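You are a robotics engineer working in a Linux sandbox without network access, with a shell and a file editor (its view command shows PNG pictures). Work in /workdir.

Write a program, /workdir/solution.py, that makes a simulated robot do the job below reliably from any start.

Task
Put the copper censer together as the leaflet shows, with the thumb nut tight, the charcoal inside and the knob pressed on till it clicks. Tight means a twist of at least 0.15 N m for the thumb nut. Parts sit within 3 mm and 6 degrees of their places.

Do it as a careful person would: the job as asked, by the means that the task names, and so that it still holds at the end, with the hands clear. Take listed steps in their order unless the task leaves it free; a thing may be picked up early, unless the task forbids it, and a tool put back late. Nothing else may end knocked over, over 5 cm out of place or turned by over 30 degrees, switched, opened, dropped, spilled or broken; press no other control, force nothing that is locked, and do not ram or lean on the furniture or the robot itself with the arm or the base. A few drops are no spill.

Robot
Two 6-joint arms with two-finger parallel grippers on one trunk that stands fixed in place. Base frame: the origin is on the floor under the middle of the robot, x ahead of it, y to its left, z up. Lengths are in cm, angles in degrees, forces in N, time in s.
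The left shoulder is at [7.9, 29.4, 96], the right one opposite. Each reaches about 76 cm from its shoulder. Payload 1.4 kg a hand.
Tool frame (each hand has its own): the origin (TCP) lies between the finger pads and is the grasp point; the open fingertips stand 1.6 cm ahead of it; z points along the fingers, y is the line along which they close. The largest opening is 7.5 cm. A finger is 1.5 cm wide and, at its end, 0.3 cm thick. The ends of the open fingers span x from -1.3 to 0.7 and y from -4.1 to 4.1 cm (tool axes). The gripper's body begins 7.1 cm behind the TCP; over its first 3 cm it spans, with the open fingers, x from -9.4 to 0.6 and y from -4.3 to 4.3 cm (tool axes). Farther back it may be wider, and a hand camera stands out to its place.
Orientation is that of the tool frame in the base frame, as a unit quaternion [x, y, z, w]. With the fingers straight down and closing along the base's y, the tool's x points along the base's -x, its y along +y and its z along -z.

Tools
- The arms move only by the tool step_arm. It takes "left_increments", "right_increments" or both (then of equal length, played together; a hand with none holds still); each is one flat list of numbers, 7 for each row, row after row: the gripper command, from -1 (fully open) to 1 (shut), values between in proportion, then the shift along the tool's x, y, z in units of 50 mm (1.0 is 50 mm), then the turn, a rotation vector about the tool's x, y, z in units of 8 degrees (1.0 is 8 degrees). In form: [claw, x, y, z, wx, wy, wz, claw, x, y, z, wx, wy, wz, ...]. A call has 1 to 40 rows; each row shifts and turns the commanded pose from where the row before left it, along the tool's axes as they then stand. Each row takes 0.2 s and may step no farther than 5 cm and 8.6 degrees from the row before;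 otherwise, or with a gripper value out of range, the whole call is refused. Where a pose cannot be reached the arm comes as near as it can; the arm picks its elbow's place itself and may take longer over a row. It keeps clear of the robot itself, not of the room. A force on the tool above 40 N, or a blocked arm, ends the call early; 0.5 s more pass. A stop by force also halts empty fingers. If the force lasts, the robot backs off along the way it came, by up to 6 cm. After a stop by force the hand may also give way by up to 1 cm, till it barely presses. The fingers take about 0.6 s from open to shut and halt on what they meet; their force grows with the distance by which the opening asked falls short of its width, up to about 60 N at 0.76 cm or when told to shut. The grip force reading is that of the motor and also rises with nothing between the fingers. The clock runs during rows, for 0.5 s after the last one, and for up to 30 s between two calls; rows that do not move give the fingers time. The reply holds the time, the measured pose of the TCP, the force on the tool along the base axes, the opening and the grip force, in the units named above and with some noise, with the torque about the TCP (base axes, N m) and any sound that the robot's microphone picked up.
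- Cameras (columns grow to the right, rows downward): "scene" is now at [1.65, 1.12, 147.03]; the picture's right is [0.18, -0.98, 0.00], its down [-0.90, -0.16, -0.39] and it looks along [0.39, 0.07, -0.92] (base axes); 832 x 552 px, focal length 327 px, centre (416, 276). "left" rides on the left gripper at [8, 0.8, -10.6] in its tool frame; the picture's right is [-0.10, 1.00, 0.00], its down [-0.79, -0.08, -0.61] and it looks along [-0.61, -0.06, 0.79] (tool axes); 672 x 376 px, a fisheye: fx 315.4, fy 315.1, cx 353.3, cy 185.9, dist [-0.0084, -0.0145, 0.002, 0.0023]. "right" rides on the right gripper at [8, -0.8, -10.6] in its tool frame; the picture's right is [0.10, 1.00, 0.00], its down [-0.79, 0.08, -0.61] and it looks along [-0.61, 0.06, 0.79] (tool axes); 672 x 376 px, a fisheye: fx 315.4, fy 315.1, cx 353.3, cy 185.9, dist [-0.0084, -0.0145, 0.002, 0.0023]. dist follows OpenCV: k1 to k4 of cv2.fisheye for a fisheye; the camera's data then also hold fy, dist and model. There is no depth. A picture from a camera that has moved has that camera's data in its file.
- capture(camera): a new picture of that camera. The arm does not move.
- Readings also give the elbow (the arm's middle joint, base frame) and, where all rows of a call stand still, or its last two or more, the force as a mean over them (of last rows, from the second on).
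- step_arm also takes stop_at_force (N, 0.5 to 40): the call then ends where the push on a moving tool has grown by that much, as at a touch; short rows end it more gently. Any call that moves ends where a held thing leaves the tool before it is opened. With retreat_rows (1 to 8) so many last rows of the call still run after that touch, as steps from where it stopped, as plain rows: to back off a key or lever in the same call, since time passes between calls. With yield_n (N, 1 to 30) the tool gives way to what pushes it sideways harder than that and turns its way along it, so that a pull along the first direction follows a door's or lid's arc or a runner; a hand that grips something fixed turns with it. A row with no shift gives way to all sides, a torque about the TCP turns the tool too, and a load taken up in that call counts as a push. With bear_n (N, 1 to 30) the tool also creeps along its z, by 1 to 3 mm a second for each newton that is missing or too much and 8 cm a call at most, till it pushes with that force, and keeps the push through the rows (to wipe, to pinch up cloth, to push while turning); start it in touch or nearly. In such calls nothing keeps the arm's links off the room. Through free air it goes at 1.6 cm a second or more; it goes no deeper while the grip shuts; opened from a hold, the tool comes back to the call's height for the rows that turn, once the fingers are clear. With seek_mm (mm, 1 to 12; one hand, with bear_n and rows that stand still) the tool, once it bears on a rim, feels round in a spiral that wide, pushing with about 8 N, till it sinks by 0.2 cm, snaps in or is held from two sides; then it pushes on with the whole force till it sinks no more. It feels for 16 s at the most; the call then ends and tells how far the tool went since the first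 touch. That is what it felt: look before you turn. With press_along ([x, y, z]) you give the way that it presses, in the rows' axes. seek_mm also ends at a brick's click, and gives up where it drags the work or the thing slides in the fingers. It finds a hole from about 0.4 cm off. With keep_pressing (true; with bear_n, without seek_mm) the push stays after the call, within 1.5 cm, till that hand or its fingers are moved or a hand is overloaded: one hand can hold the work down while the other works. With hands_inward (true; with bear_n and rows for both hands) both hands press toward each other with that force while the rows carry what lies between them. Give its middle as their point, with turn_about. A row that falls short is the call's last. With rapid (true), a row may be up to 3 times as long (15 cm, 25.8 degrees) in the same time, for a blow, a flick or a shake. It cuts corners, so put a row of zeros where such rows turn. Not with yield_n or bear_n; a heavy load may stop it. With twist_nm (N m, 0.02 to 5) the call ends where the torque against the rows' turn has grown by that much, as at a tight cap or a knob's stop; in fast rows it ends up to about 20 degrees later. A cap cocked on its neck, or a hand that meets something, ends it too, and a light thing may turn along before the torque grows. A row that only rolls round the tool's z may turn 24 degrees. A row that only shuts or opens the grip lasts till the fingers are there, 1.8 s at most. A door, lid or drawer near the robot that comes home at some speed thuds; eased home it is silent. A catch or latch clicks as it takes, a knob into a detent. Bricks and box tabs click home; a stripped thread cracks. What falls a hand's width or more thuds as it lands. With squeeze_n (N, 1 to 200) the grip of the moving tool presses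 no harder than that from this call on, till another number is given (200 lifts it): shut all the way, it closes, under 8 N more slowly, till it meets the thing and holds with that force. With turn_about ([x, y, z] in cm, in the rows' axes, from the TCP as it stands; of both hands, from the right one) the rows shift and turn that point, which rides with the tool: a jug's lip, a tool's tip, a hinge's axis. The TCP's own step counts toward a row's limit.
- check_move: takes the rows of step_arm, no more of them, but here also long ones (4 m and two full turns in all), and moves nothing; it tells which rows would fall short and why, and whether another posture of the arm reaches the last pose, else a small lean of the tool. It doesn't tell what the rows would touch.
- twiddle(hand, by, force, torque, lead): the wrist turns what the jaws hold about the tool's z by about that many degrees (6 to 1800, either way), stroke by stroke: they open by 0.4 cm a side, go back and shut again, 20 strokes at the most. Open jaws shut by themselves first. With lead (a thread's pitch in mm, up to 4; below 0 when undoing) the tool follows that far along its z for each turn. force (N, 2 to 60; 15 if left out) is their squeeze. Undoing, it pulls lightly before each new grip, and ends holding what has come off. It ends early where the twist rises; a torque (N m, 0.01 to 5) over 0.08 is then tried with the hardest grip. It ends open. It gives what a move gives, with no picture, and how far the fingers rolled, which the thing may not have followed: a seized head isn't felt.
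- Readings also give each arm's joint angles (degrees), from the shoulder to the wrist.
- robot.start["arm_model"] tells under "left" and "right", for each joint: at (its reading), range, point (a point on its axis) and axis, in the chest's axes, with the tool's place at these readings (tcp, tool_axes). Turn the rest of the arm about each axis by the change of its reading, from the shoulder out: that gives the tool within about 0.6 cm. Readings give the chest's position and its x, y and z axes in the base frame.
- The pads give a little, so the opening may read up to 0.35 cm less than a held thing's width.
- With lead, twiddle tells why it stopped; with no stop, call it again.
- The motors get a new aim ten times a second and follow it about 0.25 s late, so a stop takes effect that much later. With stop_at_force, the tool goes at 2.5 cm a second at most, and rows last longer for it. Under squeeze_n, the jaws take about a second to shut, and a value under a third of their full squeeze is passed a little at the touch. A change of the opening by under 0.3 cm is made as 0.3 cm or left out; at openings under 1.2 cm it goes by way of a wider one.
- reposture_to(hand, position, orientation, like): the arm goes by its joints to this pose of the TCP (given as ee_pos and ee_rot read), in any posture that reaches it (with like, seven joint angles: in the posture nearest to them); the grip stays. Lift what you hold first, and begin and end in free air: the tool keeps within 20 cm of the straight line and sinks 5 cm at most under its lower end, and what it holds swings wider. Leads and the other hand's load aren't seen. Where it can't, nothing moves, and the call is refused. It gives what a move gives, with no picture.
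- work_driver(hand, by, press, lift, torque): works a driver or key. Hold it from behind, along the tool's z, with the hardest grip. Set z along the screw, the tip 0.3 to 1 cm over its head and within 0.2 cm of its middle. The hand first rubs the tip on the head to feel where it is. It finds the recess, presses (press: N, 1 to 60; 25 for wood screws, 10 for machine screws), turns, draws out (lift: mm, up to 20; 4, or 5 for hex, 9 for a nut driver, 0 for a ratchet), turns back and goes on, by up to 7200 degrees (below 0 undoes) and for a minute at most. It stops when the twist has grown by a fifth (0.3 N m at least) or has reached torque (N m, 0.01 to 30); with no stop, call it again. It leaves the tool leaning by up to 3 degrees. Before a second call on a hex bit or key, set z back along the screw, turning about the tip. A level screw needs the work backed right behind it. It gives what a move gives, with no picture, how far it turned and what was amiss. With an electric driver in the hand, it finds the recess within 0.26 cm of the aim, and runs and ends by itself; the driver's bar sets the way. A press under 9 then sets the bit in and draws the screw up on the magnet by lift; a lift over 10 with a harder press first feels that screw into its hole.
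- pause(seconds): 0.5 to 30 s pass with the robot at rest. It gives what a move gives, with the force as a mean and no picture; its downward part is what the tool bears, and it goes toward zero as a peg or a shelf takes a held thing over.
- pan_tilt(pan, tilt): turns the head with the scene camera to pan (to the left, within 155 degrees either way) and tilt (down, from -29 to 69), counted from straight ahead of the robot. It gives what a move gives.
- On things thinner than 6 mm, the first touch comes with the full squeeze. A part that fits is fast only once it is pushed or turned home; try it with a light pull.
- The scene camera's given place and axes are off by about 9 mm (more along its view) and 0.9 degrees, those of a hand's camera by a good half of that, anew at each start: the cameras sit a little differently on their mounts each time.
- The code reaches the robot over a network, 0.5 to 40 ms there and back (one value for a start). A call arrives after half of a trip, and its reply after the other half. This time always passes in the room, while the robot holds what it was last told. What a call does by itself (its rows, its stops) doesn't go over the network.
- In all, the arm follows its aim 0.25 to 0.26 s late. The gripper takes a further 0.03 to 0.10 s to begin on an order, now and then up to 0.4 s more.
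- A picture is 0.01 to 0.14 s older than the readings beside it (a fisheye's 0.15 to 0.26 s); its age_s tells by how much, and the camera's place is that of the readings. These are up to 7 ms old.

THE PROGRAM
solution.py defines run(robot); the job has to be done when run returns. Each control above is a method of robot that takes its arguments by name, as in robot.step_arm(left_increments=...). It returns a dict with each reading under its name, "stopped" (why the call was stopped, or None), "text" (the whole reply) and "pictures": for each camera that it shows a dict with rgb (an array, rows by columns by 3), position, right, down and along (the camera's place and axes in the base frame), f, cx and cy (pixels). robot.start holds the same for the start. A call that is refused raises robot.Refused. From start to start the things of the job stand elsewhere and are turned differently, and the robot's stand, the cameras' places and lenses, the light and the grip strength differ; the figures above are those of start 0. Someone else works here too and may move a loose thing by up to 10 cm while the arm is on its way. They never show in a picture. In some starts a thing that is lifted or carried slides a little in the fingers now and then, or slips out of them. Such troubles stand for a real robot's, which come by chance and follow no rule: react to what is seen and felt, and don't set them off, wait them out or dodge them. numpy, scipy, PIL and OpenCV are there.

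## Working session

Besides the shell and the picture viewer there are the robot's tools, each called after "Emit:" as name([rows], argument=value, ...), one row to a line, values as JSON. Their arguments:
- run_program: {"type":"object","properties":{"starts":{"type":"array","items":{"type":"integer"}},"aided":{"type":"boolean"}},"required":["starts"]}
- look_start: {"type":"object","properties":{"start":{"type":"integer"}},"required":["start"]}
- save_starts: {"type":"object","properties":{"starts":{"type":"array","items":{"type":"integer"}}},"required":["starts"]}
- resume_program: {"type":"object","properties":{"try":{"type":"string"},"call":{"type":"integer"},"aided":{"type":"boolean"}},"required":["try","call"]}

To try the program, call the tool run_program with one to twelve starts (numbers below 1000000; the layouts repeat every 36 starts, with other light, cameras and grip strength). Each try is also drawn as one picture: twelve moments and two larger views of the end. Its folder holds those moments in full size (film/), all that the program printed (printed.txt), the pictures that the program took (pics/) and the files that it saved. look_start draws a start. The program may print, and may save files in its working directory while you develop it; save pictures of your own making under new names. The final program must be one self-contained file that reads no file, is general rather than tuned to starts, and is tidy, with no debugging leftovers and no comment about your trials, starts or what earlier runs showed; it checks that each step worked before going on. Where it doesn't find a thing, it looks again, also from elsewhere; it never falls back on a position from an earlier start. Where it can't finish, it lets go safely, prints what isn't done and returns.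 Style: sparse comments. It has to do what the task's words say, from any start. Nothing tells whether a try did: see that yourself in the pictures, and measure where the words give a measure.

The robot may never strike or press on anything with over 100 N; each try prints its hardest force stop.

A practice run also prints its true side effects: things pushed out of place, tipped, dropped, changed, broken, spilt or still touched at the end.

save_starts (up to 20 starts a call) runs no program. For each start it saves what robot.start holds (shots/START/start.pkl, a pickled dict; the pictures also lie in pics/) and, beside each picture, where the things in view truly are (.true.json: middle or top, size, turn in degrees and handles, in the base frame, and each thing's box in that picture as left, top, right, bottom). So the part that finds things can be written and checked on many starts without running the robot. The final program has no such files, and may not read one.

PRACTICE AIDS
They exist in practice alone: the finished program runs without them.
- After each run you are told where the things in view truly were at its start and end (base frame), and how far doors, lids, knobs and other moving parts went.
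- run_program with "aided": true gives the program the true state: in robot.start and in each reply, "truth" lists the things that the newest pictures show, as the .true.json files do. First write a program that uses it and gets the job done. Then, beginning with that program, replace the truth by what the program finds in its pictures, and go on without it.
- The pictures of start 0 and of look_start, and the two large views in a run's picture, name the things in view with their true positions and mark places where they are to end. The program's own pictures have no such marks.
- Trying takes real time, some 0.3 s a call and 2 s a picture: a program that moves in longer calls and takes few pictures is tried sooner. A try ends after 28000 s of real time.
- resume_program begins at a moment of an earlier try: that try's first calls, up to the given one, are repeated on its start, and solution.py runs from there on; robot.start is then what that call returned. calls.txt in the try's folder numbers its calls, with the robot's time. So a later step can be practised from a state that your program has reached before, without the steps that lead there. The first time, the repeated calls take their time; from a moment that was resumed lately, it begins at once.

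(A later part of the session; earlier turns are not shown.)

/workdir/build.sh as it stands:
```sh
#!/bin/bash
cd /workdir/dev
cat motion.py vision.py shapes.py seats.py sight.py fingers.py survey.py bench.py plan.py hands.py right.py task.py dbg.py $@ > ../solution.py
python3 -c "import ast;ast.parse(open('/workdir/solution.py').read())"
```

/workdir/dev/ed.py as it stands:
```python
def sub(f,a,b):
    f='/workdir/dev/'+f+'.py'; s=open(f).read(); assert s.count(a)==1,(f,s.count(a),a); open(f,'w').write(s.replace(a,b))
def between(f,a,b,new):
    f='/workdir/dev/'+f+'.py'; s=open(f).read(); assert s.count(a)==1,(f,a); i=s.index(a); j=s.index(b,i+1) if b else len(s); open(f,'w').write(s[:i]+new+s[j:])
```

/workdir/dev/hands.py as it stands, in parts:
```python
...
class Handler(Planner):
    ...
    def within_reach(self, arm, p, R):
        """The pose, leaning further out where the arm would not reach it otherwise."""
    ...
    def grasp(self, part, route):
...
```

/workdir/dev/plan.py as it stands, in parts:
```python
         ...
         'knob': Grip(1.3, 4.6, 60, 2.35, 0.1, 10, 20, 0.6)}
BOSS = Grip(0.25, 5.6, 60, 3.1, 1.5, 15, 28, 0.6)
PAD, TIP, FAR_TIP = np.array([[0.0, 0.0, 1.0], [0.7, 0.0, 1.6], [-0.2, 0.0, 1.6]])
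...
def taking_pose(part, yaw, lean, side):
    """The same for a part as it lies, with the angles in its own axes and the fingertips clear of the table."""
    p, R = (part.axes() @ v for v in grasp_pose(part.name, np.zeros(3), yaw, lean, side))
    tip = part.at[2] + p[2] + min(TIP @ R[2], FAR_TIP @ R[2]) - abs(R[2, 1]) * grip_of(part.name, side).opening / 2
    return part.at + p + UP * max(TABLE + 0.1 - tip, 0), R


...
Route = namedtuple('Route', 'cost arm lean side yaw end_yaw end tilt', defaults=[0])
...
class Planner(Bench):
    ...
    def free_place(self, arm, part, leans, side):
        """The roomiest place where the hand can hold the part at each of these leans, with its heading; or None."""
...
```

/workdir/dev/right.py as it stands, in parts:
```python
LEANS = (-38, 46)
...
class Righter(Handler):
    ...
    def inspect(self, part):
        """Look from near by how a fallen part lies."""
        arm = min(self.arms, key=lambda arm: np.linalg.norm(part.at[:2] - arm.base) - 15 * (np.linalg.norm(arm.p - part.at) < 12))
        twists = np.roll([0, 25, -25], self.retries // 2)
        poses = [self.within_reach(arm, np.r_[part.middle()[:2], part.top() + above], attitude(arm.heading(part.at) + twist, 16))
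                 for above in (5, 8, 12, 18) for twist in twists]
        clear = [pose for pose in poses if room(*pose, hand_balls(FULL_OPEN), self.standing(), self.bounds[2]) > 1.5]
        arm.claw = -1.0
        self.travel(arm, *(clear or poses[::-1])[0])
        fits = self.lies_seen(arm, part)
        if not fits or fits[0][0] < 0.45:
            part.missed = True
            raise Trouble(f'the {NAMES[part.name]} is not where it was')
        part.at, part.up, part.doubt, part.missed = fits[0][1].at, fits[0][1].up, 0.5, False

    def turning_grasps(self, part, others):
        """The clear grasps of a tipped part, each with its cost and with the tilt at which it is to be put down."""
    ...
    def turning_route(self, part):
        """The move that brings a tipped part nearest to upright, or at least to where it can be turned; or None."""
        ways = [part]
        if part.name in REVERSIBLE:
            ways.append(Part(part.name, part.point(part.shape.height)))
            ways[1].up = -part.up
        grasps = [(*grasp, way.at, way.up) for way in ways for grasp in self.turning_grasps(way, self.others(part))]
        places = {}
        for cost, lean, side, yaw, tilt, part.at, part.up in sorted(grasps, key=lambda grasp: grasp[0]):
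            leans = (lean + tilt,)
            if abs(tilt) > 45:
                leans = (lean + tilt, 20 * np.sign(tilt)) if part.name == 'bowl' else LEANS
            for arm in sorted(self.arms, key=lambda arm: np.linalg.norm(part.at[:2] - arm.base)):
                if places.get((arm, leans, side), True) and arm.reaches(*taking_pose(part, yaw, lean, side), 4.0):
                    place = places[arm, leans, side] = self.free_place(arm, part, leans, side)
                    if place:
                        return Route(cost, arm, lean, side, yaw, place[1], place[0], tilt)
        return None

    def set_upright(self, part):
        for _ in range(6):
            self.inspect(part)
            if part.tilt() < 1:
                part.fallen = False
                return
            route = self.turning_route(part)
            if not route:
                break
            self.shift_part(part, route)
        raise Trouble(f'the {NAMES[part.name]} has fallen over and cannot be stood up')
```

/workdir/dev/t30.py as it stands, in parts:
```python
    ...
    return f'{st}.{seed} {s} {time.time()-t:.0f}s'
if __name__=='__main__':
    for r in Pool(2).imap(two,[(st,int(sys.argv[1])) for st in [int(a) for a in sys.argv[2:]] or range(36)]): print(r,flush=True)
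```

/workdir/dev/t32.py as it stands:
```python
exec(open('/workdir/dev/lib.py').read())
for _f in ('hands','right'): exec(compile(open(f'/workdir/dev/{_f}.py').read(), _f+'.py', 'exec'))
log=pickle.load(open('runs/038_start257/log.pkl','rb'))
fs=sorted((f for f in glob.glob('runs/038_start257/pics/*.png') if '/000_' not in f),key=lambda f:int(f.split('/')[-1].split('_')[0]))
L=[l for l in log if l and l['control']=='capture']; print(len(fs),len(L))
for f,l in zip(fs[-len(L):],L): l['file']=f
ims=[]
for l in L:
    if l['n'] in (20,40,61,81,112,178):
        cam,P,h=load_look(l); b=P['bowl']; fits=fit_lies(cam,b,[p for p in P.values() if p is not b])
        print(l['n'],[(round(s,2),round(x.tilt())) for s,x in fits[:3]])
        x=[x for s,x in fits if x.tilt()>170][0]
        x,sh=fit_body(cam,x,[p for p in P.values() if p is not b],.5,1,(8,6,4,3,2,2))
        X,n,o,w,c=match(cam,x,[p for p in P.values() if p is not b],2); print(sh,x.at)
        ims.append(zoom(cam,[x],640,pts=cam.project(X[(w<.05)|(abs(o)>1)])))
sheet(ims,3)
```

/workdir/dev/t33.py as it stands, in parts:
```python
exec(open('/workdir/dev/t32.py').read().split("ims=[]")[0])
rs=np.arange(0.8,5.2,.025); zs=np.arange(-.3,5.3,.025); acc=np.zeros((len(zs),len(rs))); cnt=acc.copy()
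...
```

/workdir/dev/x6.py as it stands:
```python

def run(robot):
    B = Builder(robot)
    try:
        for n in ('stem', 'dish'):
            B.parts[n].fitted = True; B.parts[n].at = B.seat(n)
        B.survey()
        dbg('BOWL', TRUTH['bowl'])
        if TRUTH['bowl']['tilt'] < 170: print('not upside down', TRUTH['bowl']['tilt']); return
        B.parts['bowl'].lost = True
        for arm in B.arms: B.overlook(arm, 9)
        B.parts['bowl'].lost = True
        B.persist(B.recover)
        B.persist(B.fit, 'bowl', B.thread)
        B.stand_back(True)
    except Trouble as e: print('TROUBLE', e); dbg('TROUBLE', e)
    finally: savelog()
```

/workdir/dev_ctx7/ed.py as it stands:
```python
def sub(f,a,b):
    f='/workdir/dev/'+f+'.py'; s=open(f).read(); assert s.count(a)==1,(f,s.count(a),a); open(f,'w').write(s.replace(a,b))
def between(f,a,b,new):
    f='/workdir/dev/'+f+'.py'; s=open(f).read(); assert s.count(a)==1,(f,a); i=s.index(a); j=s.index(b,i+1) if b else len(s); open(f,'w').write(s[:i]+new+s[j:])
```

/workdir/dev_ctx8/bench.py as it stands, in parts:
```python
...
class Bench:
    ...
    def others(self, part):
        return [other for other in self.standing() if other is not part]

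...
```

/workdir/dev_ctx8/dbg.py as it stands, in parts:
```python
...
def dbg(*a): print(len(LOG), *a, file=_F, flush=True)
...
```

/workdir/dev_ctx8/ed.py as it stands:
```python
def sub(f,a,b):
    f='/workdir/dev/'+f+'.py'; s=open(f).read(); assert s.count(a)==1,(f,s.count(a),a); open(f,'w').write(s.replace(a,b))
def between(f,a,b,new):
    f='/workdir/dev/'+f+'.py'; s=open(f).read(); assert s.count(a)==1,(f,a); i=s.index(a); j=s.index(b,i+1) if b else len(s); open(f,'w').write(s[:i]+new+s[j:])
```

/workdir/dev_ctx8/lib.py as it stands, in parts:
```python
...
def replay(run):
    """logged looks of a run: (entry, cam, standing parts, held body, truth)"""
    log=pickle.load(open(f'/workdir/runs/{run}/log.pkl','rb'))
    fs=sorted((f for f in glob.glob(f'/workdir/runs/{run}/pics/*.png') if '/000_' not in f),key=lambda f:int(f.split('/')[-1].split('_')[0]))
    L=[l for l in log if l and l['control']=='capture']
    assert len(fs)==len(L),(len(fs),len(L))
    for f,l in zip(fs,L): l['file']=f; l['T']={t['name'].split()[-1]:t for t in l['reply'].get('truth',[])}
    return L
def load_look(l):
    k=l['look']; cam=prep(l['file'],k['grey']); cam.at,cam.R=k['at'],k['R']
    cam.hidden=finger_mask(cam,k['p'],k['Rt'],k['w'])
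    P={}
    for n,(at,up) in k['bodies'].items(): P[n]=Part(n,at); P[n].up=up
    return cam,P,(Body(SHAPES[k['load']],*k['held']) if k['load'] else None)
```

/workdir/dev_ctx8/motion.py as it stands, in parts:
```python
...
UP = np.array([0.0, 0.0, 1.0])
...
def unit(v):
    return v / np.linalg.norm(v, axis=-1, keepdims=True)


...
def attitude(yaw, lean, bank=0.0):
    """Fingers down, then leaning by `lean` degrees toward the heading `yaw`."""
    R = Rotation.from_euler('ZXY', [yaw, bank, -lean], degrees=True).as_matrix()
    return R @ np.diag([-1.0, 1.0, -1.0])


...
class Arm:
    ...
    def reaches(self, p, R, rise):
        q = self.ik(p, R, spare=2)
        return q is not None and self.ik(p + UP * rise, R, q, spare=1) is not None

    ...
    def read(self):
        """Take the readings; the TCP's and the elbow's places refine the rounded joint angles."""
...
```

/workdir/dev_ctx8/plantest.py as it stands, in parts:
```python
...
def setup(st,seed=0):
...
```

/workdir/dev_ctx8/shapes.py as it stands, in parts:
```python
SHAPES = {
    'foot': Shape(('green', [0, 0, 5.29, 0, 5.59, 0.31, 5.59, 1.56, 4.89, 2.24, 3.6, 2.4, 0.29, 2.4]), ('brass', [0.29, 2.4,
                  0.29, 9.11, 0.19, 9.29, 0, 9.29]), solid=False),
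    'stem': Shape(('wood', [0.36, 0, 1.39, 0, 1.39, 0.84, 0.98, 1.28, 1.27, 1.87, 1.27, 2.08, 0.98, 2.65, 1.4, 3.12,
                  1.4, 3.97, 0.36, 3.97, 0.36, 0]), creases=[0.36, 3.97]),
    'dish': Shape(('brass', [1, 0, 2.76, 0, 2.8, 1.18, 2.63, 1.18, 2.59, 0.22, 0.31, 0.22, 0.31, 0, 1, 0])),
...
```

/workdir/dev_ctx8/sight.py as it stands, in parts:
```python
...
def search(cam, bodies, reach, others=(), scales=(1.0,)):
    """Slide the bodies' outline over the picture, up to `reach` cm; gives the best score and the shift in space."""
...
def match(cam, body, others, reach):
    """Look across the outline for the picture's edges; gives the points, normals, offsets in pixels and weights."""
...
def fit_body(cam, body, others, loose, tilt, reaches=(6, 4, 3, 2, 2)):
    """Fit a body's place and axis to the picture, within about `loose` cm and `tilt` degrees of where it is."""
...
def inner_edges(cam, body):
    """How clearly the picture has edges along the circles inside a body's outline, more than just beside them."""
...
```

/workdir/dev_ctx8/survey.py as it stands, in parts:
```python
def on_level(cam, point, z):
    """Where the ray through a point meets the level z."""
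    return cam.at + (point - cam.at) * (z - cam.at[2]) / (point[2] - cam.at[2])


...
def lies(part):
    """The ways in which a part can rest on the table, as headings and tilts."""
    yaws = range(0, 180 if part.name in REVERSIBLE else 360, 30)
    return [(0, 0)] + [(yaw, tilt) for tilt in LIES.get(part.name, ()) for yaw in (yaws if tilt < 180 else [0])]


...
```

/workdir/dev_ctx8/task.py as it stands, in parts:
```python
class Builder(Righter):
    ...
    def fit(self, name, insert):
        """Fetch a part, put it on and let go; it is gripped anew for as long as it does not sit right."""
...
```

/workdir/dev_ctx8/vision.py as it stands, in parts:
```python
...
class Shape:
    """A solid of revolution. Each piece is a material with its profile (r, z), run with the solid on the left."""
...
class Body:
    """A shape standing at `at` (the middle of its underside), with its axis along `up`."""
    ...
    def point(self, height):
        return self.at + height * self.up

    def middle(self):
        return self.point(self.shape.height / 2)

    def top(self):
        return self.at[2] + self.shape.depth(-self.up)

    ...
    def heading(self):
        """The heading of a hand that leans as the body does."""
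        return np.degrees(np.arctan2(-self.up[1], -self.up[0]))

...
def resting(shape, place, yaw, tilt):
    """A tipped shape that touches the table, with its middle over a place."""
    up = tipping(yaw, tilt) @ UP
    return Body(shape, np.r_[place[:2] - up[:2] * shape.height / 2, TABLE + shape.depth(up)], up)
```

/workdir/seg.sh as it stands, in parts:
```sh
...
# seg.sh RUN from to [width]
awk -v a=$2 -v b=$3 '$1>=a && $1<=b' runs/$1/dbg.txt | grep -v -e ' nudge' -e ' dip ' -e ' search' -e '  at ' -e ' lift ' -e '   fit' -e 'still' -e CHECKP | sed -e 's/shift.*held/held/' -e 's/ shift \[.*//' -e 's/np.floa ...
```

View /workdir/pics/m1.png

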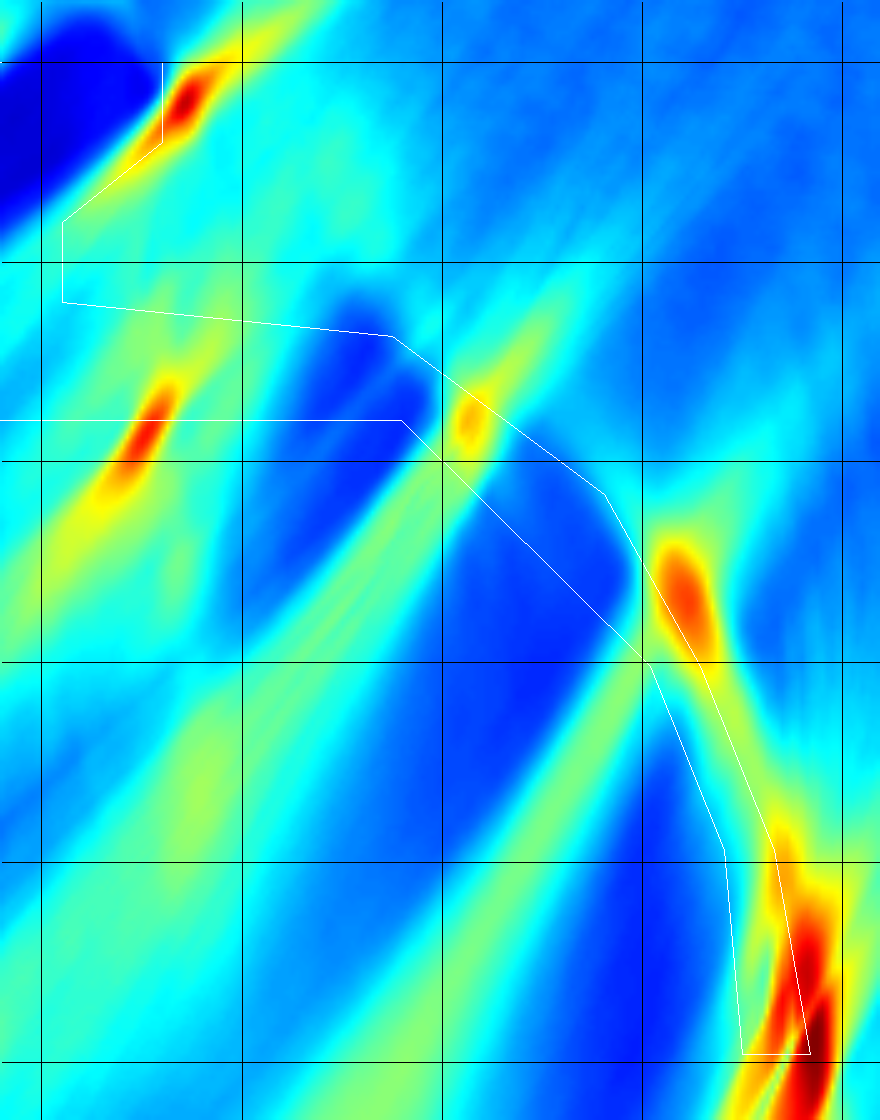

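```bash
cd /workdir && cat > dev/t34.py <<'EOF'
exec(open('/workdir/dev/t32.py').read().split("ims=[]")[0])
S=[]
for l in L:
    if l['n'] in (40,61,84,95,98,112,122,134,152,178):
        cam,P,h=load_look(l); b=h or P.get('bowl'); O=[p for p in P.values() if p is not b]
        if h is None:
            b=resting(b.shape,b.middle(),0,180); sc,sh=search(cam,[b],3,O); b=resting(b.shape,on_level(cam,b.middle()+sh,b.middle()[2]),0,180)
        for _ in range(3): b,sh=fit_body(cam,b,O,(.5,.5,.3),1,(8,6,4,3,2,2))
        S.append(('inv',cam,b,O))
rng=np.random.default_rng(0)
for run in ('037_start248','037_start250','037_start252','037_start254','037_start255','037_start258'):
    R=[l for l in replay(run) if 'look' in l]
    held=[l for l in R if l['look']['load']=='bowl']
    table=[l for l in R if 'bowl' in l['look']['seen'] and l['look']['bodies']['bowl'][0][2]<75 and np.linalg.norm(l['look']['bodies']['bowl'][0]-l['look']['at'])<24]
    on=[l for l in R if 'bowl' in l['look']['seen'] and l['look']['bodies']['bowl'][0][2]>75 and l['look']['load'] in ('pan','disc','lid') and np.linalg.norm(l['look']['bodies']['bowl'][0]-l['look']['at'])<26]
    for kind,ls in (('held',held),('table',table),('on',on)):
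        for i in rng.permutation(len(ls))[:2]:
            cam,P,h=load_look(ls[i]); b=h if kind=='held' else P['bowl']
            S.append((kind,cam,b,[p for p in P.values() if p is not b]+([h] if h and h is not b else [])))
def make(v):
    fr,sr,sz,ar,az,br,bz,cr,cz,lz,R=v
    return Shape(('copper',[0.28,0,fr,0,fr,.3,1.5,.3,1.5,sz,sr,sz,ar,az,br,bz,cr,cz,R,lz,R,4.96,4.5,4.96,4.41,3.94,3.95,2.75,2.95,1.79,0.28,1.79,0.28,0]),creases=[4.5,4.96,0.28,1.79])
def ev(shape,verbose=False):
    out={}
    for kind,cam,b,O in S:
        f,sh=fit_body(cam,Body(shape,b.at,b.up),O,.3,1.5,(3,2,2))
        X,n,o,w,c=match(cam,f,O,2); q=((w>.05)*np.exp(-o**2/.5)*~c).sum()/max((~c).sum(),15)
        rim=f.point(4.96)-b.point(4.96); out.setdefault(kind,[]).append([q,sh,rim@unit((b.at-cam.at)*[1,1,0]),rim[2]])
    if verbose: print({k:np.mean(v,0).round(3).tolist() for k,v in out.items()},flush=True)
    return sum(np.mean(v,0)[0] for v in out.values())
if __name__=='__main__':
    from multiprocessing import Pool
    ev(SHAPES['bowl'],True)
    v=np.array([1.7,3.08,1.6,4.15,2.55,4.6,3.9,4.66,4.6,4.75,4.84]); best=ev(make(v),True)
    def f(v): return ev(make(v))
    with Pool(2) as pool:
        for step in (.08,.05,.03):
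            for i in range(len(v)):
                s=step*(2 if i in (6,8,9) else 1); c=[v+np.eye(len(v))[i]*d for d in (s,-s)]; r=pool.map(f,c)
                if max(r)>best+.002: best,v=max(r),c[int(np.argmax(r))]
            print(v.round(2).tolist()); ev(make(v),True)
EOF
timeout 570 python3 dev/t34.py
```

```text
46 45
{'inv': [0.538, 0.684, -0.001, 0.002], 'held': [0.493, 0.621, 0.004, 0.003], 'table': [0.689, 0.813, -0.001, -0.021], 'on': [0.734, 0.835, -0.026, 0.066]}
{'inv': [0.584, 0.731, 0.015, -0.054], 'held': [0.482, 0.624, 0.001, 0.008], 'table': [0.659, 0.799, 0.004, -0.02], 'on': [0.599, 0.791, -0.048, 0.096]}
[1.62, 3.0, 1.6, 4.15, 2.55, 4.68, 4.06, 4.66, 4.6, 4.91, 4.84]
{'inv': [0.63, 0.76, 0.014, -0.045], 'held': [0.509, 0.647, -0.003, 0.008], 'table': [0.696, 0.819, -0.007, -0.018], 'on': [0.671, 0.789, -0.023, 0.036]}
[1.62, 3.05, 1.6, 4.15, 2.55, 4.68, 4.06, 4.66, 4.6, 4.91, 4.84]
{'inv': [0.63, 0.758, 0.011, -0.046], 'held': [0.51, 0.648, -0.001, 0.008], 'table': [0.699, 0.821, -0.007, -0.018], 'on': [0.671, 0.789, -0.023, 0.036]}
[1.65, 3.05, 1.6, 4.18, 2.58, 4.68, 4.0, 4.66, 4.6, 4.85, 4.81]
{'inv': [0.619, 0.755, -0.019, -0.046], 'held': [0.535, 0.645, -0.012, 0.021], 'table': [0.722, 0.81, -0.057, 0.047], 'on': [0.701, 0.79, -0.05, 0.118]}
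```

```bash
cd /workdir && grep -l "LIES bowl" runs/*/dbg.txt; cat > dev/t35.py <<'EOF'
exec(open('/workdir/dev/t34.py').read().split("if __name__")[0])
H=Shape(('copper',[0.28,0,1.65,0,1.65,.3,1.5,.3,1.5,1.6,3.05,1.6,4.12,2.55,4.66,3.94,4.84,4.96,4.5,4.96,4.41,3.94,3.95,2.75,2.95,1.79,0.28,1.79,0.28,0]),creases=[4.5,4.96,0.28,1.79])
OLD=SHAPES['bowl']; ev(OLD,True); ev(H,True)
C=[(l,180) for l in L if l['n'] in (20,30,40,50,61,71,81,112,146,178,188,198,212)]
import re
for f in glob.glob('runs/03[45]*/dbg.txt'):
    ns={int(x.split()[0]):x.split()[-1] for x in open(f) if 'LIES bowl' in x}
    if ns: C+=[(l,ns[l['n']]) for l in replay(f.split('/')[1]) if l['n'] in ns]
def fit2(cam, part, others):
    fits = []
    for yaw, tilt in lies(part):
        body = resting(part.shape, part.middle(), yaw, tilt)
        score, shift = search(cam, [body], 3.5, others, (0.93, 1.0, 1.07))
        if score and score > 0.25:
            body = resting(part.shape, on_level(cam, body.middle() + shift, body.middle()[2]), yaw, tilt)
            seen, share = fit_body(cam, body, others, (0.5, 0.5, 0.3), (1, 1, 15), (12, 10, 8, 6))
            seen, share = fit_body(cam, seen, others, (0.5, 0.5, 0.3), (1, 1, 15), (8, 6, 4, 3, 2, 2))
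            score = share * (1 + 0.3 * inner_edges(cam, seen) + 0.03 * seen.up[:2] @ part.up[:2])
            fits.append((score, resting(part.shape, on_level(cam, seen.middle(), body.middle()[2]), seen.heading(), tilt)))
    return sorted(fits, key=lambda fit: -fit[0])
for l,t in C:
    s=f'{l["n"]} true {t}: '
    for sh,fn in ((OLD,fit_lies),(H,fit_lies),(H,fit2)):
        SHAPES['bowl']=sh; cam,P,h=load_look(l); b=P['bowl']; fits=fn(cam,b,[p for p in P.values() if p is not b])
        s+=' | '+' '.join(f'{k}:{max([x for x,y in fits if round(y.tilt())==k],default=0):.2f}' for k in (0,43,180))
    print(s,flush=True)
EOF
timeout 570 python3 dev/t35.py
```

```text
runs/034_start217/dbg.txt
runs/034_start219/dbg.txt
runs/034_start234/dbg.txt
runs/037_start257/dbg.txt
runs/037_start258/dbg.txt
runs/038_start257/dbg.txt
46 45
{'inv': [0.538, 0.684, -0.001, 0.002], 'held': [0.493, 0.621, 0.004, 0.003], 'table': [0.689, 0.813, -0.001, -0.021], 'on': [0.734, 0.835, -0.026, 0.066]}
{'inv': [0.618, 0.776, 0.017, -0.037], 'held': [0.512, 0.635, -0.006, 0.008], 'table': [0.688, 0.815, -0.004, -0.02], 'on': [0.713, 0.814, -0.022, 0.054]}
20 true 180:  | 0:0.23 43:0.23 180:0.30 | 0:0.23 43:0.22 180:0.52 | 0:0.27 43:0.23 180:0.48
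30 true 180:  | 0:0.20 43:0.23 180:0.38 | 0:0.00 43:0.30 180:0.54 | 0:0.00 43:0.36 180:0.52
40 true 180:  | 0:0.20 43:0.39 180:0.40 | 0:0.20 43:0.32 180:0.62 | 0:0.26 43:0.37 180:0.55
50 true 180:  | 0:0.21 43:0.26 180:0.38 | 0:0.21 43:0.34 180:0.74 | 0:0.26 43:0.39 180:0.70
61 true 180:  | 0:0.00 43:0.29 180:0.41 | 0:0.00 43:0.36 180:0.68 | 0:0.00 43:0.33 180:0.59
71 true 180:  | 0:0.00 43:0.31 180:0.40 | 0:0.00 43:0.27 180:0.61 | 0:0.05 43:0.33 180:0.48
81 true 180:  | 0:0.00 43:0.27 180:0.46 | 0:0.00 43:0.25 180:0.55 | 0:0.00 43:0.37 180:0.53
112 true 180:  | 0:0.23 43:0.40 180:0.51 | 0:0.21 43:0.43 180:0.83 | 0:0.26 43:0.39 180:0.79
146 true 180:  | 0:0.17 43:0.44 180:0.53 | 0:0.17 43:0.40 180:0.85 | 0:0.23 43:0.47 180:0.80
178 true 180:  | 0:0.30 43:0.38 180:0.41 | 0:0.29 43:0.36 180:0.76 | 0:0.26 43:0.41 180:0.75
188 true 180:  | 0:0.04 43:0.24 180:0.44 | 0:0.04 43:0.24 180:0.76 | 0:0.04 43:0.25 180:0.75
198 true 180:  | 0:0.00 43:0.33 180:0.46 | 0:0.00 43:0.34 180:0.75 | 0:0.00 43:0.34 180:0.72
212 true 180:  | 0:0.05 43:0.23 180:0.40 | 0:0.04 43:0.24 180:0.62 | 0:0.11 43:0.36 180:0.55
274 true 43:  | 0:0.13 43:1.42 180:0.12 | 0:0.13 43:1.78 180:0.17 | 0:0.15 43:1.79 180:0.21
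280 true 43:  | 0:0.45 43:1.39 180:0.39 | 0:0.45 43:1.64 180:0.55 | 0:0.53 43:1.63 180:0.53
283 true 43:  | 0:0.34 43:1.57 180:0.47 | 0:0.33 43:1.82 180:0.41 | 0:0.60 43:1.82 180:0.47
312 true 0:  | 0:1.36 43:0.33 180:0.20 | 0:1.71 43:0.36 180:0.27 | 0:1.70 43:0.63 180:0.30
275 true 43:  | 0:0.33 43:1.48 180:0.28 | 0:0.32 43:1.84 180:0.25 | 0:0.31 43:1.84 180:0.25
281 true 43:  | 0:0.86 43:1.38 180:0.42 | 0:0.85 43:1.60 180:0.48 | 0:0.87 43:1.56 180:0.56
285 true 43:  | 0:0.58 43:1.60 180:0.44 | 0:0.53 43:1.87 180:0.40 | 0:0.85 43:1.87 180:0.54
320 true 0:  | 0:1.36 43:0.46 180:0.34 | 0:1.70 43:0.41 180:0.27 | 0:1.69 43:0.66 180:0.26
281 true 42:  | 0:0.32 43:1.07 180:0.11 | 0:0.33 43:1.36 180:0.13 | 0:0.40 43:1.36 180:0.16
287 true 42:  | 0:0.25 43:0.96 180:0.18 | 0:0.24 43:1.12 180:0.24 | 0:0.27 43:1.13 180:0.26
290 true 42:  | 0:0.24 43:0.90 180:0.22 | 0:0.24 43:1.10 180:0.25 | 0:0.29 43:1.10 180:0.23
325 true 0:  | 0:1.42 43:0.38 180:0.31 | 0:1.80 43:0.42 180:0.29 | 0:1.81 43:0.65 180:0.26
```

```bash
cd /workdir && cat > dev/shapes.py <<'EOF'


SHAPES = {
    'foot': Shape(('green', [(0, 0), (5.29, 0), (5.59, 0.31), (5.59, 1.56), (4.89, 2.24), (3.6, 2.4), (0.29, 2.4)]),
                  ('brass', [(0.29, 2.4), (0.29, 9.11), (0.19, 9.29), (0, 9.29)]), solid=False),
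    'stem': Shape(('wood', [(0.36, 0), (1.39, 0), (1.39, 0.84), (0.98, 1.28), (1.27, 1.87), (1.27, 2.08), (0.98, 2.65),
                            (1.4, 3.12), (1.4, 3.97), (0.36, 3.97), (0.36, 0)]), creases=[(0.36, 3.97)]),
    'dish': Shape(('brass', [(1, 0), (2.76, 0), (2.8, 1.18), (2.63, 1.18), (2.59, 0.22), (0.31, 0.22), (0.31, 0),
                             (1, 0)])),
    'bowl': Shape(('copper', [(0.28, 0), (1.65, 0), (1.65, 0.3), (1.5, 0.3), (1.5, 1.6), (3.05, 1.6), (4.12, 2.55),
                              (4.66, 3.94), (4.84, 4.96), (4.5, 4.96), (4.41, 3.94), (3.95, 2.75), (2.95, 1.79),
                              (0.28, 1.79), (0.28, 0)]), creases=[(4.5, 4.96), (0.28, 1.79)]),
    'nut': Shape(('brass', [(0.29, 0), (0.93, 0), (0.93, 0.49), (1.37, 0.49), (1.37, 1.25), (1.24, 1.38), (0.29, 1.38),
                            (0.29, 0)]), creases=[(0.29, 1.38)]),
    'pan': Shape(('black', [(0, 2.57), (2.3, 2.57), (2.3, 0), (2.48, 0), (2.47, 3.27), (2.3, 3.27), (2.3, 2.77),
                            (0, 2.77)]), mark=(2.7, 0.18, -1, 0.4)),
    'disc': Shape(('black', [(0, 0), (1.55, 0), (1.64, 0.09), (1.64, 1.19), (1.55, 1.28), (0, 1.28)]),
                  mark=(1.11, 1.6, 1, 1.0)),
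    'lid': Shape(('copper', [(0, 0), (4.46, 0), (4.46, 0.56), (4.94, 0.56), (4.94, 0.78), (4.65, 0.78), (4.36, 1.9),
                             (3.5, 2.98), (2.65, 3.62), (0.84, 4.1)]),
                 ('brass', [(0.84, 4.1), (0.84, 5.57), (0.35, 5.57), (0.35, 6.32), (0.23, 6.47), (0, 6.47)])),
    'knob': Shape(('wood', [(0, 0), (1.01, 0), (1.23, 0.37), (1.23, 1.62), (0.56, 2.42), (0, 2.5)])),
}
EOF
sed -i 's/BOSS = Grip(0.25, 5.6, 60, 3.1,/BOSS = Grip(0.3, 5.6, 60, 3.25,/' dev/plan.py
cat > dev/t36.py <<'EOF'
exec(open("/workdir/dev/t30.py").read().rsplit("if __name__",1)[0])
B,fr,lf=setup(257%36,0)
log=pickle.load(open('runs/038_start257/log.pkl','rb'))
for n in (81,112):
    k=log[n-1]['look']
    for name,(at,up) in k['bodies'].items(): B.parts[name].at,B.parts[name].up=at,up; B.parts[name].fitted=name in ('foot','stem','dish')
    part=B.parts['bowl']
    for span in ((-34.5,10.2),(-34.7,27.6)):
        B.bounds=(33.,span,(63.,-34.4,13.6))
        g=B.turning_grasps(part,B.others(part))
        print('at',part.middle().round(1),'grasps',len(g), [(q.name,q.at[:2].round()) for q in B.others(part)])
        for a in B.arms:
            ok=[x for x in g if a.reaches(*taking_pose(part,x[3],x[1],x[2]),4.0) and abs(x[4])<170]
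            print(a.name,len(ok),sorted(set((x[1],x[4]) for x in ok)), B.free_place(a,part,(44,-20),0), B.free_place(a,part,(-37,20),0),B.free_place(a,part,(44,),0),B.free_place(a,part,(-37,),0))
        print(B.turning_route(part))
EOF
python3 dev/t36.py
```

```text
at [ 57.5 -16.7  76.5] grasps 319 [('foot', array([40., -4.])), ('stem', array([40., -4.])), ('dish', array([40., -4.])), ('nut', array([ 37., -27.])), ('pan', array([ 58., -31.])), ('disc', array([ 42., -32.])), ('lid', array([ 46., -23.])), ('knob', array([36.,  8.]))]
left 0 [] None None (array([54.34,  5.34, 74.  ]), np.float64(-27.037388205526604)) None
right 23 [(-142, 104), (-138, 101), (142, -98), (146, -101), (150, -104)] (array([ 52.34, -12.66,  74.  ]), np.float64(105.52350466961741)) None (array([ 54.34, -10.66,  74.  ]), np.float64(9.81367488780133)) None
Route(cost=np.float64(133.64), arm=<__main__.Arm object at 0x7f46a88451d0>, lean=142, side=0, yaw=225, end_yaw=np.float64(105.52350466961741), end=array([ 52.34, -12.66,  74.  ]), tilt=-98)
at [ 57.5 -16.7  76.5] grasps 319 [('foot', array([40., -4.])), ('stem', array([40., -4.])), ('dish', array([40., -4.])), ('nut', array([ 37., -27.])), ('pan', array([ 58., -31.])), ('disc', array([ 42., -32.])), ('lid', array([ 46., -23.])), ('knob', array([36.,  8.]))]
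left 0 [] (array([46.34, 19.14, 74.  ]), np.float64(44.92539670316903)) (array([46.34, 19.14, 74.  ]), np.float64(69.92539670316903)) (array([46.34, 19.14, 74.  ]), np.float64(-15.074603296830974)) (array([46.34, 19.14, 74.  ]), np.float64(69.92539670316903))
right 23 [(-142, 104), (-138, 101), (142, -98), (146, -101), (150, -104)] (array([51.34, -9.86, 74.  ]), np.float64(-61.03985709779432)) None (array([54.34, 10.14, 74.  ]), np.float64(64.71681654169625)) None
Route(cost=np.float64(133.64), arm=<__main__.Arm object at 0x7f46a88451d0>, lean=142, side=0, yaw=225, end_yaw=np.float64(-61.03985709779432), end=array([51.34, -9.86, 74.  ]), tilt=-98)
at [ 55.3 -11.3  76.5] grasps 370 [('foot', array([40., -4.])), ('stem', array([40., -4.])), ('dish', array([40., -4.])), ('nut', array([ 37., -27.])), ('pan', array([ 58., -31.])), ('disc', array([ 42., -32.])), ('lid', array([ 47., -23.])), ('knob', array([36.,  8.]))]
left 1 [(-138, 101)] None None (array([54.34,  5.34, 74.  ]), np.float64(-27.037388205526604)) None
right 11 [(-142, 104), (-138, 101), (146, -101), (150, -104)] (array([ 52.34, -12.66,  74.  ]), np.float64(105.52350466961741)) None (array([54.34,  5.34, 74.  ]), np.float64(61.18077348936482)) None
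Route(cost=np.float64(140.31111111111113), arm=<__main__.Arm object at 0x7f46a88451d0>, lean=150, side=0, yaw=240, end_yaw=np.float64(105.52350466961741), end=array([ 52.34, -12.66,  74.  ]), tilt=-104)
at [ 55.3 -11.3  76.5] grasps 370 [('foot', array([40., -4.])), ('stem', array([40., -4.])), ('dish', array([40., -4.])), ('nut', array([ 37., -27.])), ('pan', array([ 58., -31.])), ('disc', array([ 42., -32.])), ('lid', array([ 47., -23.])), ('knob', array([36.,  8.]))]
left 1 [(-138, 101)] (array([46.34, 19.14, 74.  ]), np.float64(44.92539670316903)) (array([46.34, 19.14, 74.  ]), np.float64(69.92539670316903)) (array([46.34, 19.14, 74.  ]), np.float64(-15.074603296830974)) (array([46.34, 19.14, 74.  ]), np.float64(69.92539670316903))
right 11 [(-142, 104), (-138, 101), (146, -101), (150, -104)] (array([ 50.34, -11.86,  74.  ]), np.float64(107.25909056030004)) None (array([54.34, 10.14, 74.  ]), np.float64(64.71681654169625)) None
Route(cost=np.float64(134.0277777777778), arm=<__main__.Arm object at 0x7f46a8a92cf0>, lean=-138, side=0, yaw=60, end_yaw=np.float64(69.92539670316903), end=array([46.34, 19.14, 74.  ]), tilt=101)
```

```bash
cd /workdir && cat > /tmp/e.py <<'EOF'
exec(open('/workdir/dev/ed.py').read())
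between('right', "        places = {}\n", "    def set_upright(self, part):", '''        grasps, places, now = sorted(grasps, key=lambda grasp: grasp[0]), {}, part.tilt()
        for thinking_ahead in (True, False):
            for cost, lean, side, yaw, tilt, part.at, part.up in grasps:
                leans = (lean + tilt,)
                if thinking_ahead and abs(tilt) > 45:
                    leans = (lean + tilt, 20 * np.sign(tilt)) if part.name == 'bowl' and abs(tilt) < 135 else LEANS
                elif not thinking_ahead and abs(tilt) > now - 45:
                    continue
                for arm in sorted(self.arms, key=lambda arm: np.linalg.norm(part.at[:2] - arm.base)):
                    if places.get((arm, leans, side), True) and arm.reaches(*taking_pose(part, yaw, lean, side), 4.0):
                        place = places[arm, leans, side] = self.free_place(arm, part, leans, side)
                        if place:
                            return Route(cost, arm, lean, side, yaw, place[1], place[0], tilt)
        return None

''')
sub('right', '''        poses = [self.within_reach(arm, np.r_[part.middle()[:2], part.top() + above], attitude(arm.heading(part.at) + twist, 16))
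                 for above in (5, 8, 12, 18) for twist in twists]
''', '''        ways = [attitude(arm.heading(part.at) + twist, 16) for twist in twists]
        back, over = max(part.shape.radius - 3, 0), np.r_[part.middle()[:2], part.top()]
        poses = [self.within_reach(arm, over + UP * above + back * R[:, 0], R) for above in (5, 8, 12, 18) for R in ways]
''')
EOF
python3 /tmp/e.py; sed -i 's/        B.persist(B.recover)/        B.bounds = (B.bounds[0], (-34.7, 27.6), B.bounds[2]); dbg(B.bounds)\n        B.persist(B.recover)/' dev/x6.py; ./build.sh x6.py
```

```text
(no output)
```

Emit:
resume_program(try="037_start257", call=187, aided=true)

```text
start 257: the program ran to its end; ended at 600 s after 143 calls; force stops 0; side effects: none; picture: runs/039_start257/film.png
truly, at the start (base frame, cm): onyx censer foot middle [52.0, -3.7, 78.7], turned -25.0 degrees; turned stem middle [53.7, 12.3, 76.0], turned 73.0 degrees; brass ash dish middle [37.8, 16.8, 74.6], turned 8.0 degrees; copper bowl middle [57.0, 22.9, 76.5], turned -151.0 degrees; iron fire pan middle [56.6, -31.0, 75.6], turned 55.0 degrees; charcoal disc middle [40.7, -32.7, 74.6], turned -111.0 degrees; pierced lid middle [46.1, -21.3, 77.2], turned -88.0 degrees; thumb nut middle [35.4, -3.4, 74.7], turned -102.0 degrees; wooden knob middle [36.0, 8.6, 75.2], turned -144.0 degrees; leaflet middle [72.0, -8.4, 87.3], turned -90.0 degrees
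truly, at the end (base frame, cm): onyx censer foot middle [39.9, -3.3, 78.7], turned -17.0 degrees; turned stem middle [39.8, -3.3, 78.4], turned 49.0 degrees; brass ash dish middle [39.8, -3.3, 81.0], turned -11.0 degrees; copper bowl middle [39.8, -3.4, 83.2], turned 2.0 degrees; iron fire pan middle [56.6, -31.0, 75.6], turned 55.0 degrees; charcoal disc middle [40.7, -32.7, 74.6], turned -111.0 degrees; pierced lid middle [45.7, -22.7, 77.2], turned -91.0 degrees; thumb nut middle [35.6, -26.3, 74.7], turned -129.0 degrees; wooden knob middle [36.0, 8.6, 75.2], turned -144.0 degrees
```

```bash
cd /workdir && grep -E "LIES|RETRY|PICK|width|held|lower|miss|found|travel|!" runs/039_start257/dbg.txt | sed 's/shift.*held/held/' | cut -c1-170
```

```text
2 found foot 0.97 [40.68 -3.13 74.  ] 0 [0.78 0.17]
2 found lid 0.96 [ 46.94 -22.35  74.  ] 0 [1.24 0.35]
2 found bowl 0.99 [ 54.57 -15.86  74.  ] 0 [-1.53  1.14]
2 found pan 1.0 [ 58.2  -30.93  74.  ] 0 [1.6  0.07]
2 found disc 1.0 [ 42.06 -32.5   74.  ] 0 [1.36 0.2 ]
2 found nut 0.92 [ 36.44 -26.    74.  ] 0 [0.84 0.3 ]
2 found knob 0.98 [37.29  8.92 74.  ] 0 [1.29 0.32]
2 travel left [40.  3. 93.] z 93.0 margin 5.3 30
5 travel left [ 20.  50. 100.] z 91.55159956527962 margin 5.8 23
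6 travel right [ 40. -15.  93.] z 93.0 margin 4.2 27
13 travel right [ 20. -50. 100.] z 93.13036004203015 margin 6.4 20
16 found bowl 0.99 [ 57.46 -16.73  78.96] 180 [1.36 0.27]
16 travel right [ 55.75 -17.17  83.45] z 83.45282726529673 margin 2.2 30
20    LIES bowl 0.48:180/-8 0.16:43/-57 0.16:43/91 0.15:43/-58 0.12:43/75 180
20 PICK bowl (142, 0, 225, np.float64(62.42497993387709), array([55.84,  8.14, 74.  ]), -98) right
20 travel right [ 56.75 -16.48  84.05] z 85.07682279621352 margin 0.6 37
29    miss [-0.02 -0.15 -0.06]
29    miss [-0.02 -0.15 -0.06]
30    width 3.26 moved [ 0.03 -0.1  -0.03]
33 LOOK right p [ 57.28 -16.94  82.29] held bowl at [ 57.64 -17.39  81.86] up [0.76 1.43] tilt 178.4/179 err [ 1.17 -0.53 -0.12] rel-foot est [ 17.45 -13.56] err [ 0.89 -
33 travel right [54.61  5.63 82.11] z 88.11167930451654 margin 0.9 39
37 LOOK right p [53.77  4.88 80.86] held bowl at [53.84  5.18 80.22] up [26.52 49.49] tilt 101.5/102 err [ 0.48 -0.17 -0.38] rel-foot est [13.65  9.01] err [0.2  0.35]
38    lower [-0.09 -0.44 -0.38]
40 LOOK right p [54.54  5.21 79.73] held bowl at [54.64  5.54 79.1 ] up [26.74 49.91] tilt 98.8/100 err [ 0.69 -0.4  -0.48] rel-foot est [14.45  9.36] err [0.41 0.12]
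44 travel right [54.35  6.72 88.08] z 87.01507599868734 margin 0.8 9
47    LIES bowl 0.73:43/-109 0.69:43/-104 0.24:43/-92 0.18:180/-84 0.11:43/-29 42
47 PICK bowl (22, 1, 90, np.float64(-13.900808713641457), array([45.84, 20.14, 74.  ]), 0) left
47 travel right [ 20. -50. 100.] z 87.99182116915338 margin 1.9 25
48 travel left [53.5  10.44 87.23] z 87.23325692401627 margin 2.5 35
58    miss [ 0.01  0.25 -0.17]
60    miss [0.02 0.11 0.2 ]
61    width 0.58 moved [0.01 0.25 0.12]
64 LOOK left p [52.81 10.51 82.86] held bowl at [56.29  7.69 77.53] up [11.9  35.08] tilt 40.3/39 err [ 0.4  -0.29  0.12] rel-foot est [15.98 11.42] err [-0.    0.14]
64 travel left [46.67 24.83 81.07] z 85.06909666664723 margin 0.1 43
68 LOOK left p [46.59 25.16 80.95] held bowl at [45.76 20.56 75.79] up [-0.26 -1.04] tilt 1.1/1 err [ 0.15 -0.08  0.07] rel-foot est [ 5.53 24.44] err [-0.18  0.5 ]
69    lower [-0.03  0.03  0.02]
71 LOOK left p [46.68 24.87 79.12] held bowl at [45.84 20.21 74.02] up [-0.21 -0.3 ] tilt 0.4/0 err [ 0.13 -0.2   0.  ] rel-foot est [ 5.64 24.27] err [-0.16  0.55]
75 travel left [44.13 20.61 83.45] z 82.54747523237317 margin 0.4 5
78    LIES bowl 1.57:0/-180 0.35:43/57 0.33:43/-90 0.27:43/88 0.26:43/155 0
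78 PICK bowl (15, 1, np.float64(-14.189534060670328), np.float64(-44.958060404557735), array([40.14, -4.09, 80.67]), 0) left
78 travel left [47.16 25.46 84.11] z 83.13912101849367 margin 0.2 6
87    miss [0.14 0.01 0.09]
87    miss [0.14 0.01 0.09]
88    width 0.5 moved [ 0.05  0.11 -0.09]
91 LOOK left p [46.62 24.8  80.77] held bowl at [45.6  19.92 75.93] up [0.37 3.29] tilt 3.3/3 err [ 0.22 -0.24  0.11] rel-foot est [ 5.47 24.18] err [-0.01  0.72]
91 travel left [43.33 -0.82 92.41] z 84.77179383402382 margin 0.1 19
92   ! step_arm stopped in row 6 (left hand): the held thing left the tool; the commanded pose is now the measured one {}
92 RETRY the bowl slipped out of the fingers
96 travel left [ 20.  50. 100.] z 86.07936760101533 margin 7.2 16
99 found bowl 1.0 [50.24 21.98 78.96] 180 [3.84 1.48]
99 travel left [48.5  22.3  83.45] z 83.45282726529673 margin 2.2 25
103    LIES bowl 1.80:0/-180 0.35:43/-27 0.33:180/0 0.21:43/28 0.15:43/-83 0
103 PICK bowl (15, 1, np.float64(-13.903400405404232), np.float64(-44.94226444288814), array([40.12, -4.06, 80.67]), 0) left
103 travel left [47.71 25.53 84.11] z 83.58502653421567 margin 1.3 6
112    miss [-0.01 -0.05  0.05]
112    miss [-0.01 -0.05  0.05]
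113    width 0.5 moved [ 0.    0.05 -0.1 ]
116 LOOK left p [47.45 24.83 80.83] held bowl at [46.48 20.06 75.96] up [0.28 1.92] tilt 1.9/2 err [ 0.19 -0.25  0.14] rel-foot est [ 6.32 24.37] err [-0.07  0.76]
116 travel left [43.35 -0.86 92.33] z 84.83366142063554 margin 0.1 19
119 LOOK left p [43.59 -0.9  92.16] held bowl at [40.52 -4.24 86.98] up [-1.24 -1.26] tilt 1.8/1 err [-0.04 -0.89 -0.04] rel-foot est [ 0.61 -0.1 ] err [-0.05 -0.06]
122 LOOK left p [42.96 -0.46 89.3 ] held bowl at [39.71 -3.81 84.23] up [ 0.79 -1.17] tilt 1.4/2 err [ 0.15 -0.76  0.01] rel-foot est [-0.37  0.2 ] err [-0.03 -0.05]
128 LOOK left p [43.26 -0.58 87.38] held bowl at [40.04 -3.99 82.35] up [ 1.68 -1.52] tilt 2.3/2 err [ 0.21 -0.76  0.03] rel-foot est [-0.01  0.11] err [0.07 0.04]
130    lower [-0.02  0.03  0.31]
131    lower [-0.   -0.01  0.25]
132    lower [ 0.02 -0.1   0.21]
133    lower [ 0.1  -0.12  0.19]
136 LOOK left p [43.33 -0.62 85.76] held bowl at [40.04 -4.1  80.78] up [0.4  1.09] tilt 1.2/1 err [ 0.16 -0.76  0.06] rel-foot est [-0.05  0.01] err [-0.03  0.05]
142 travel left [ 20.  50. 100.] z 90.79714184272447 margin 1.1 24
```

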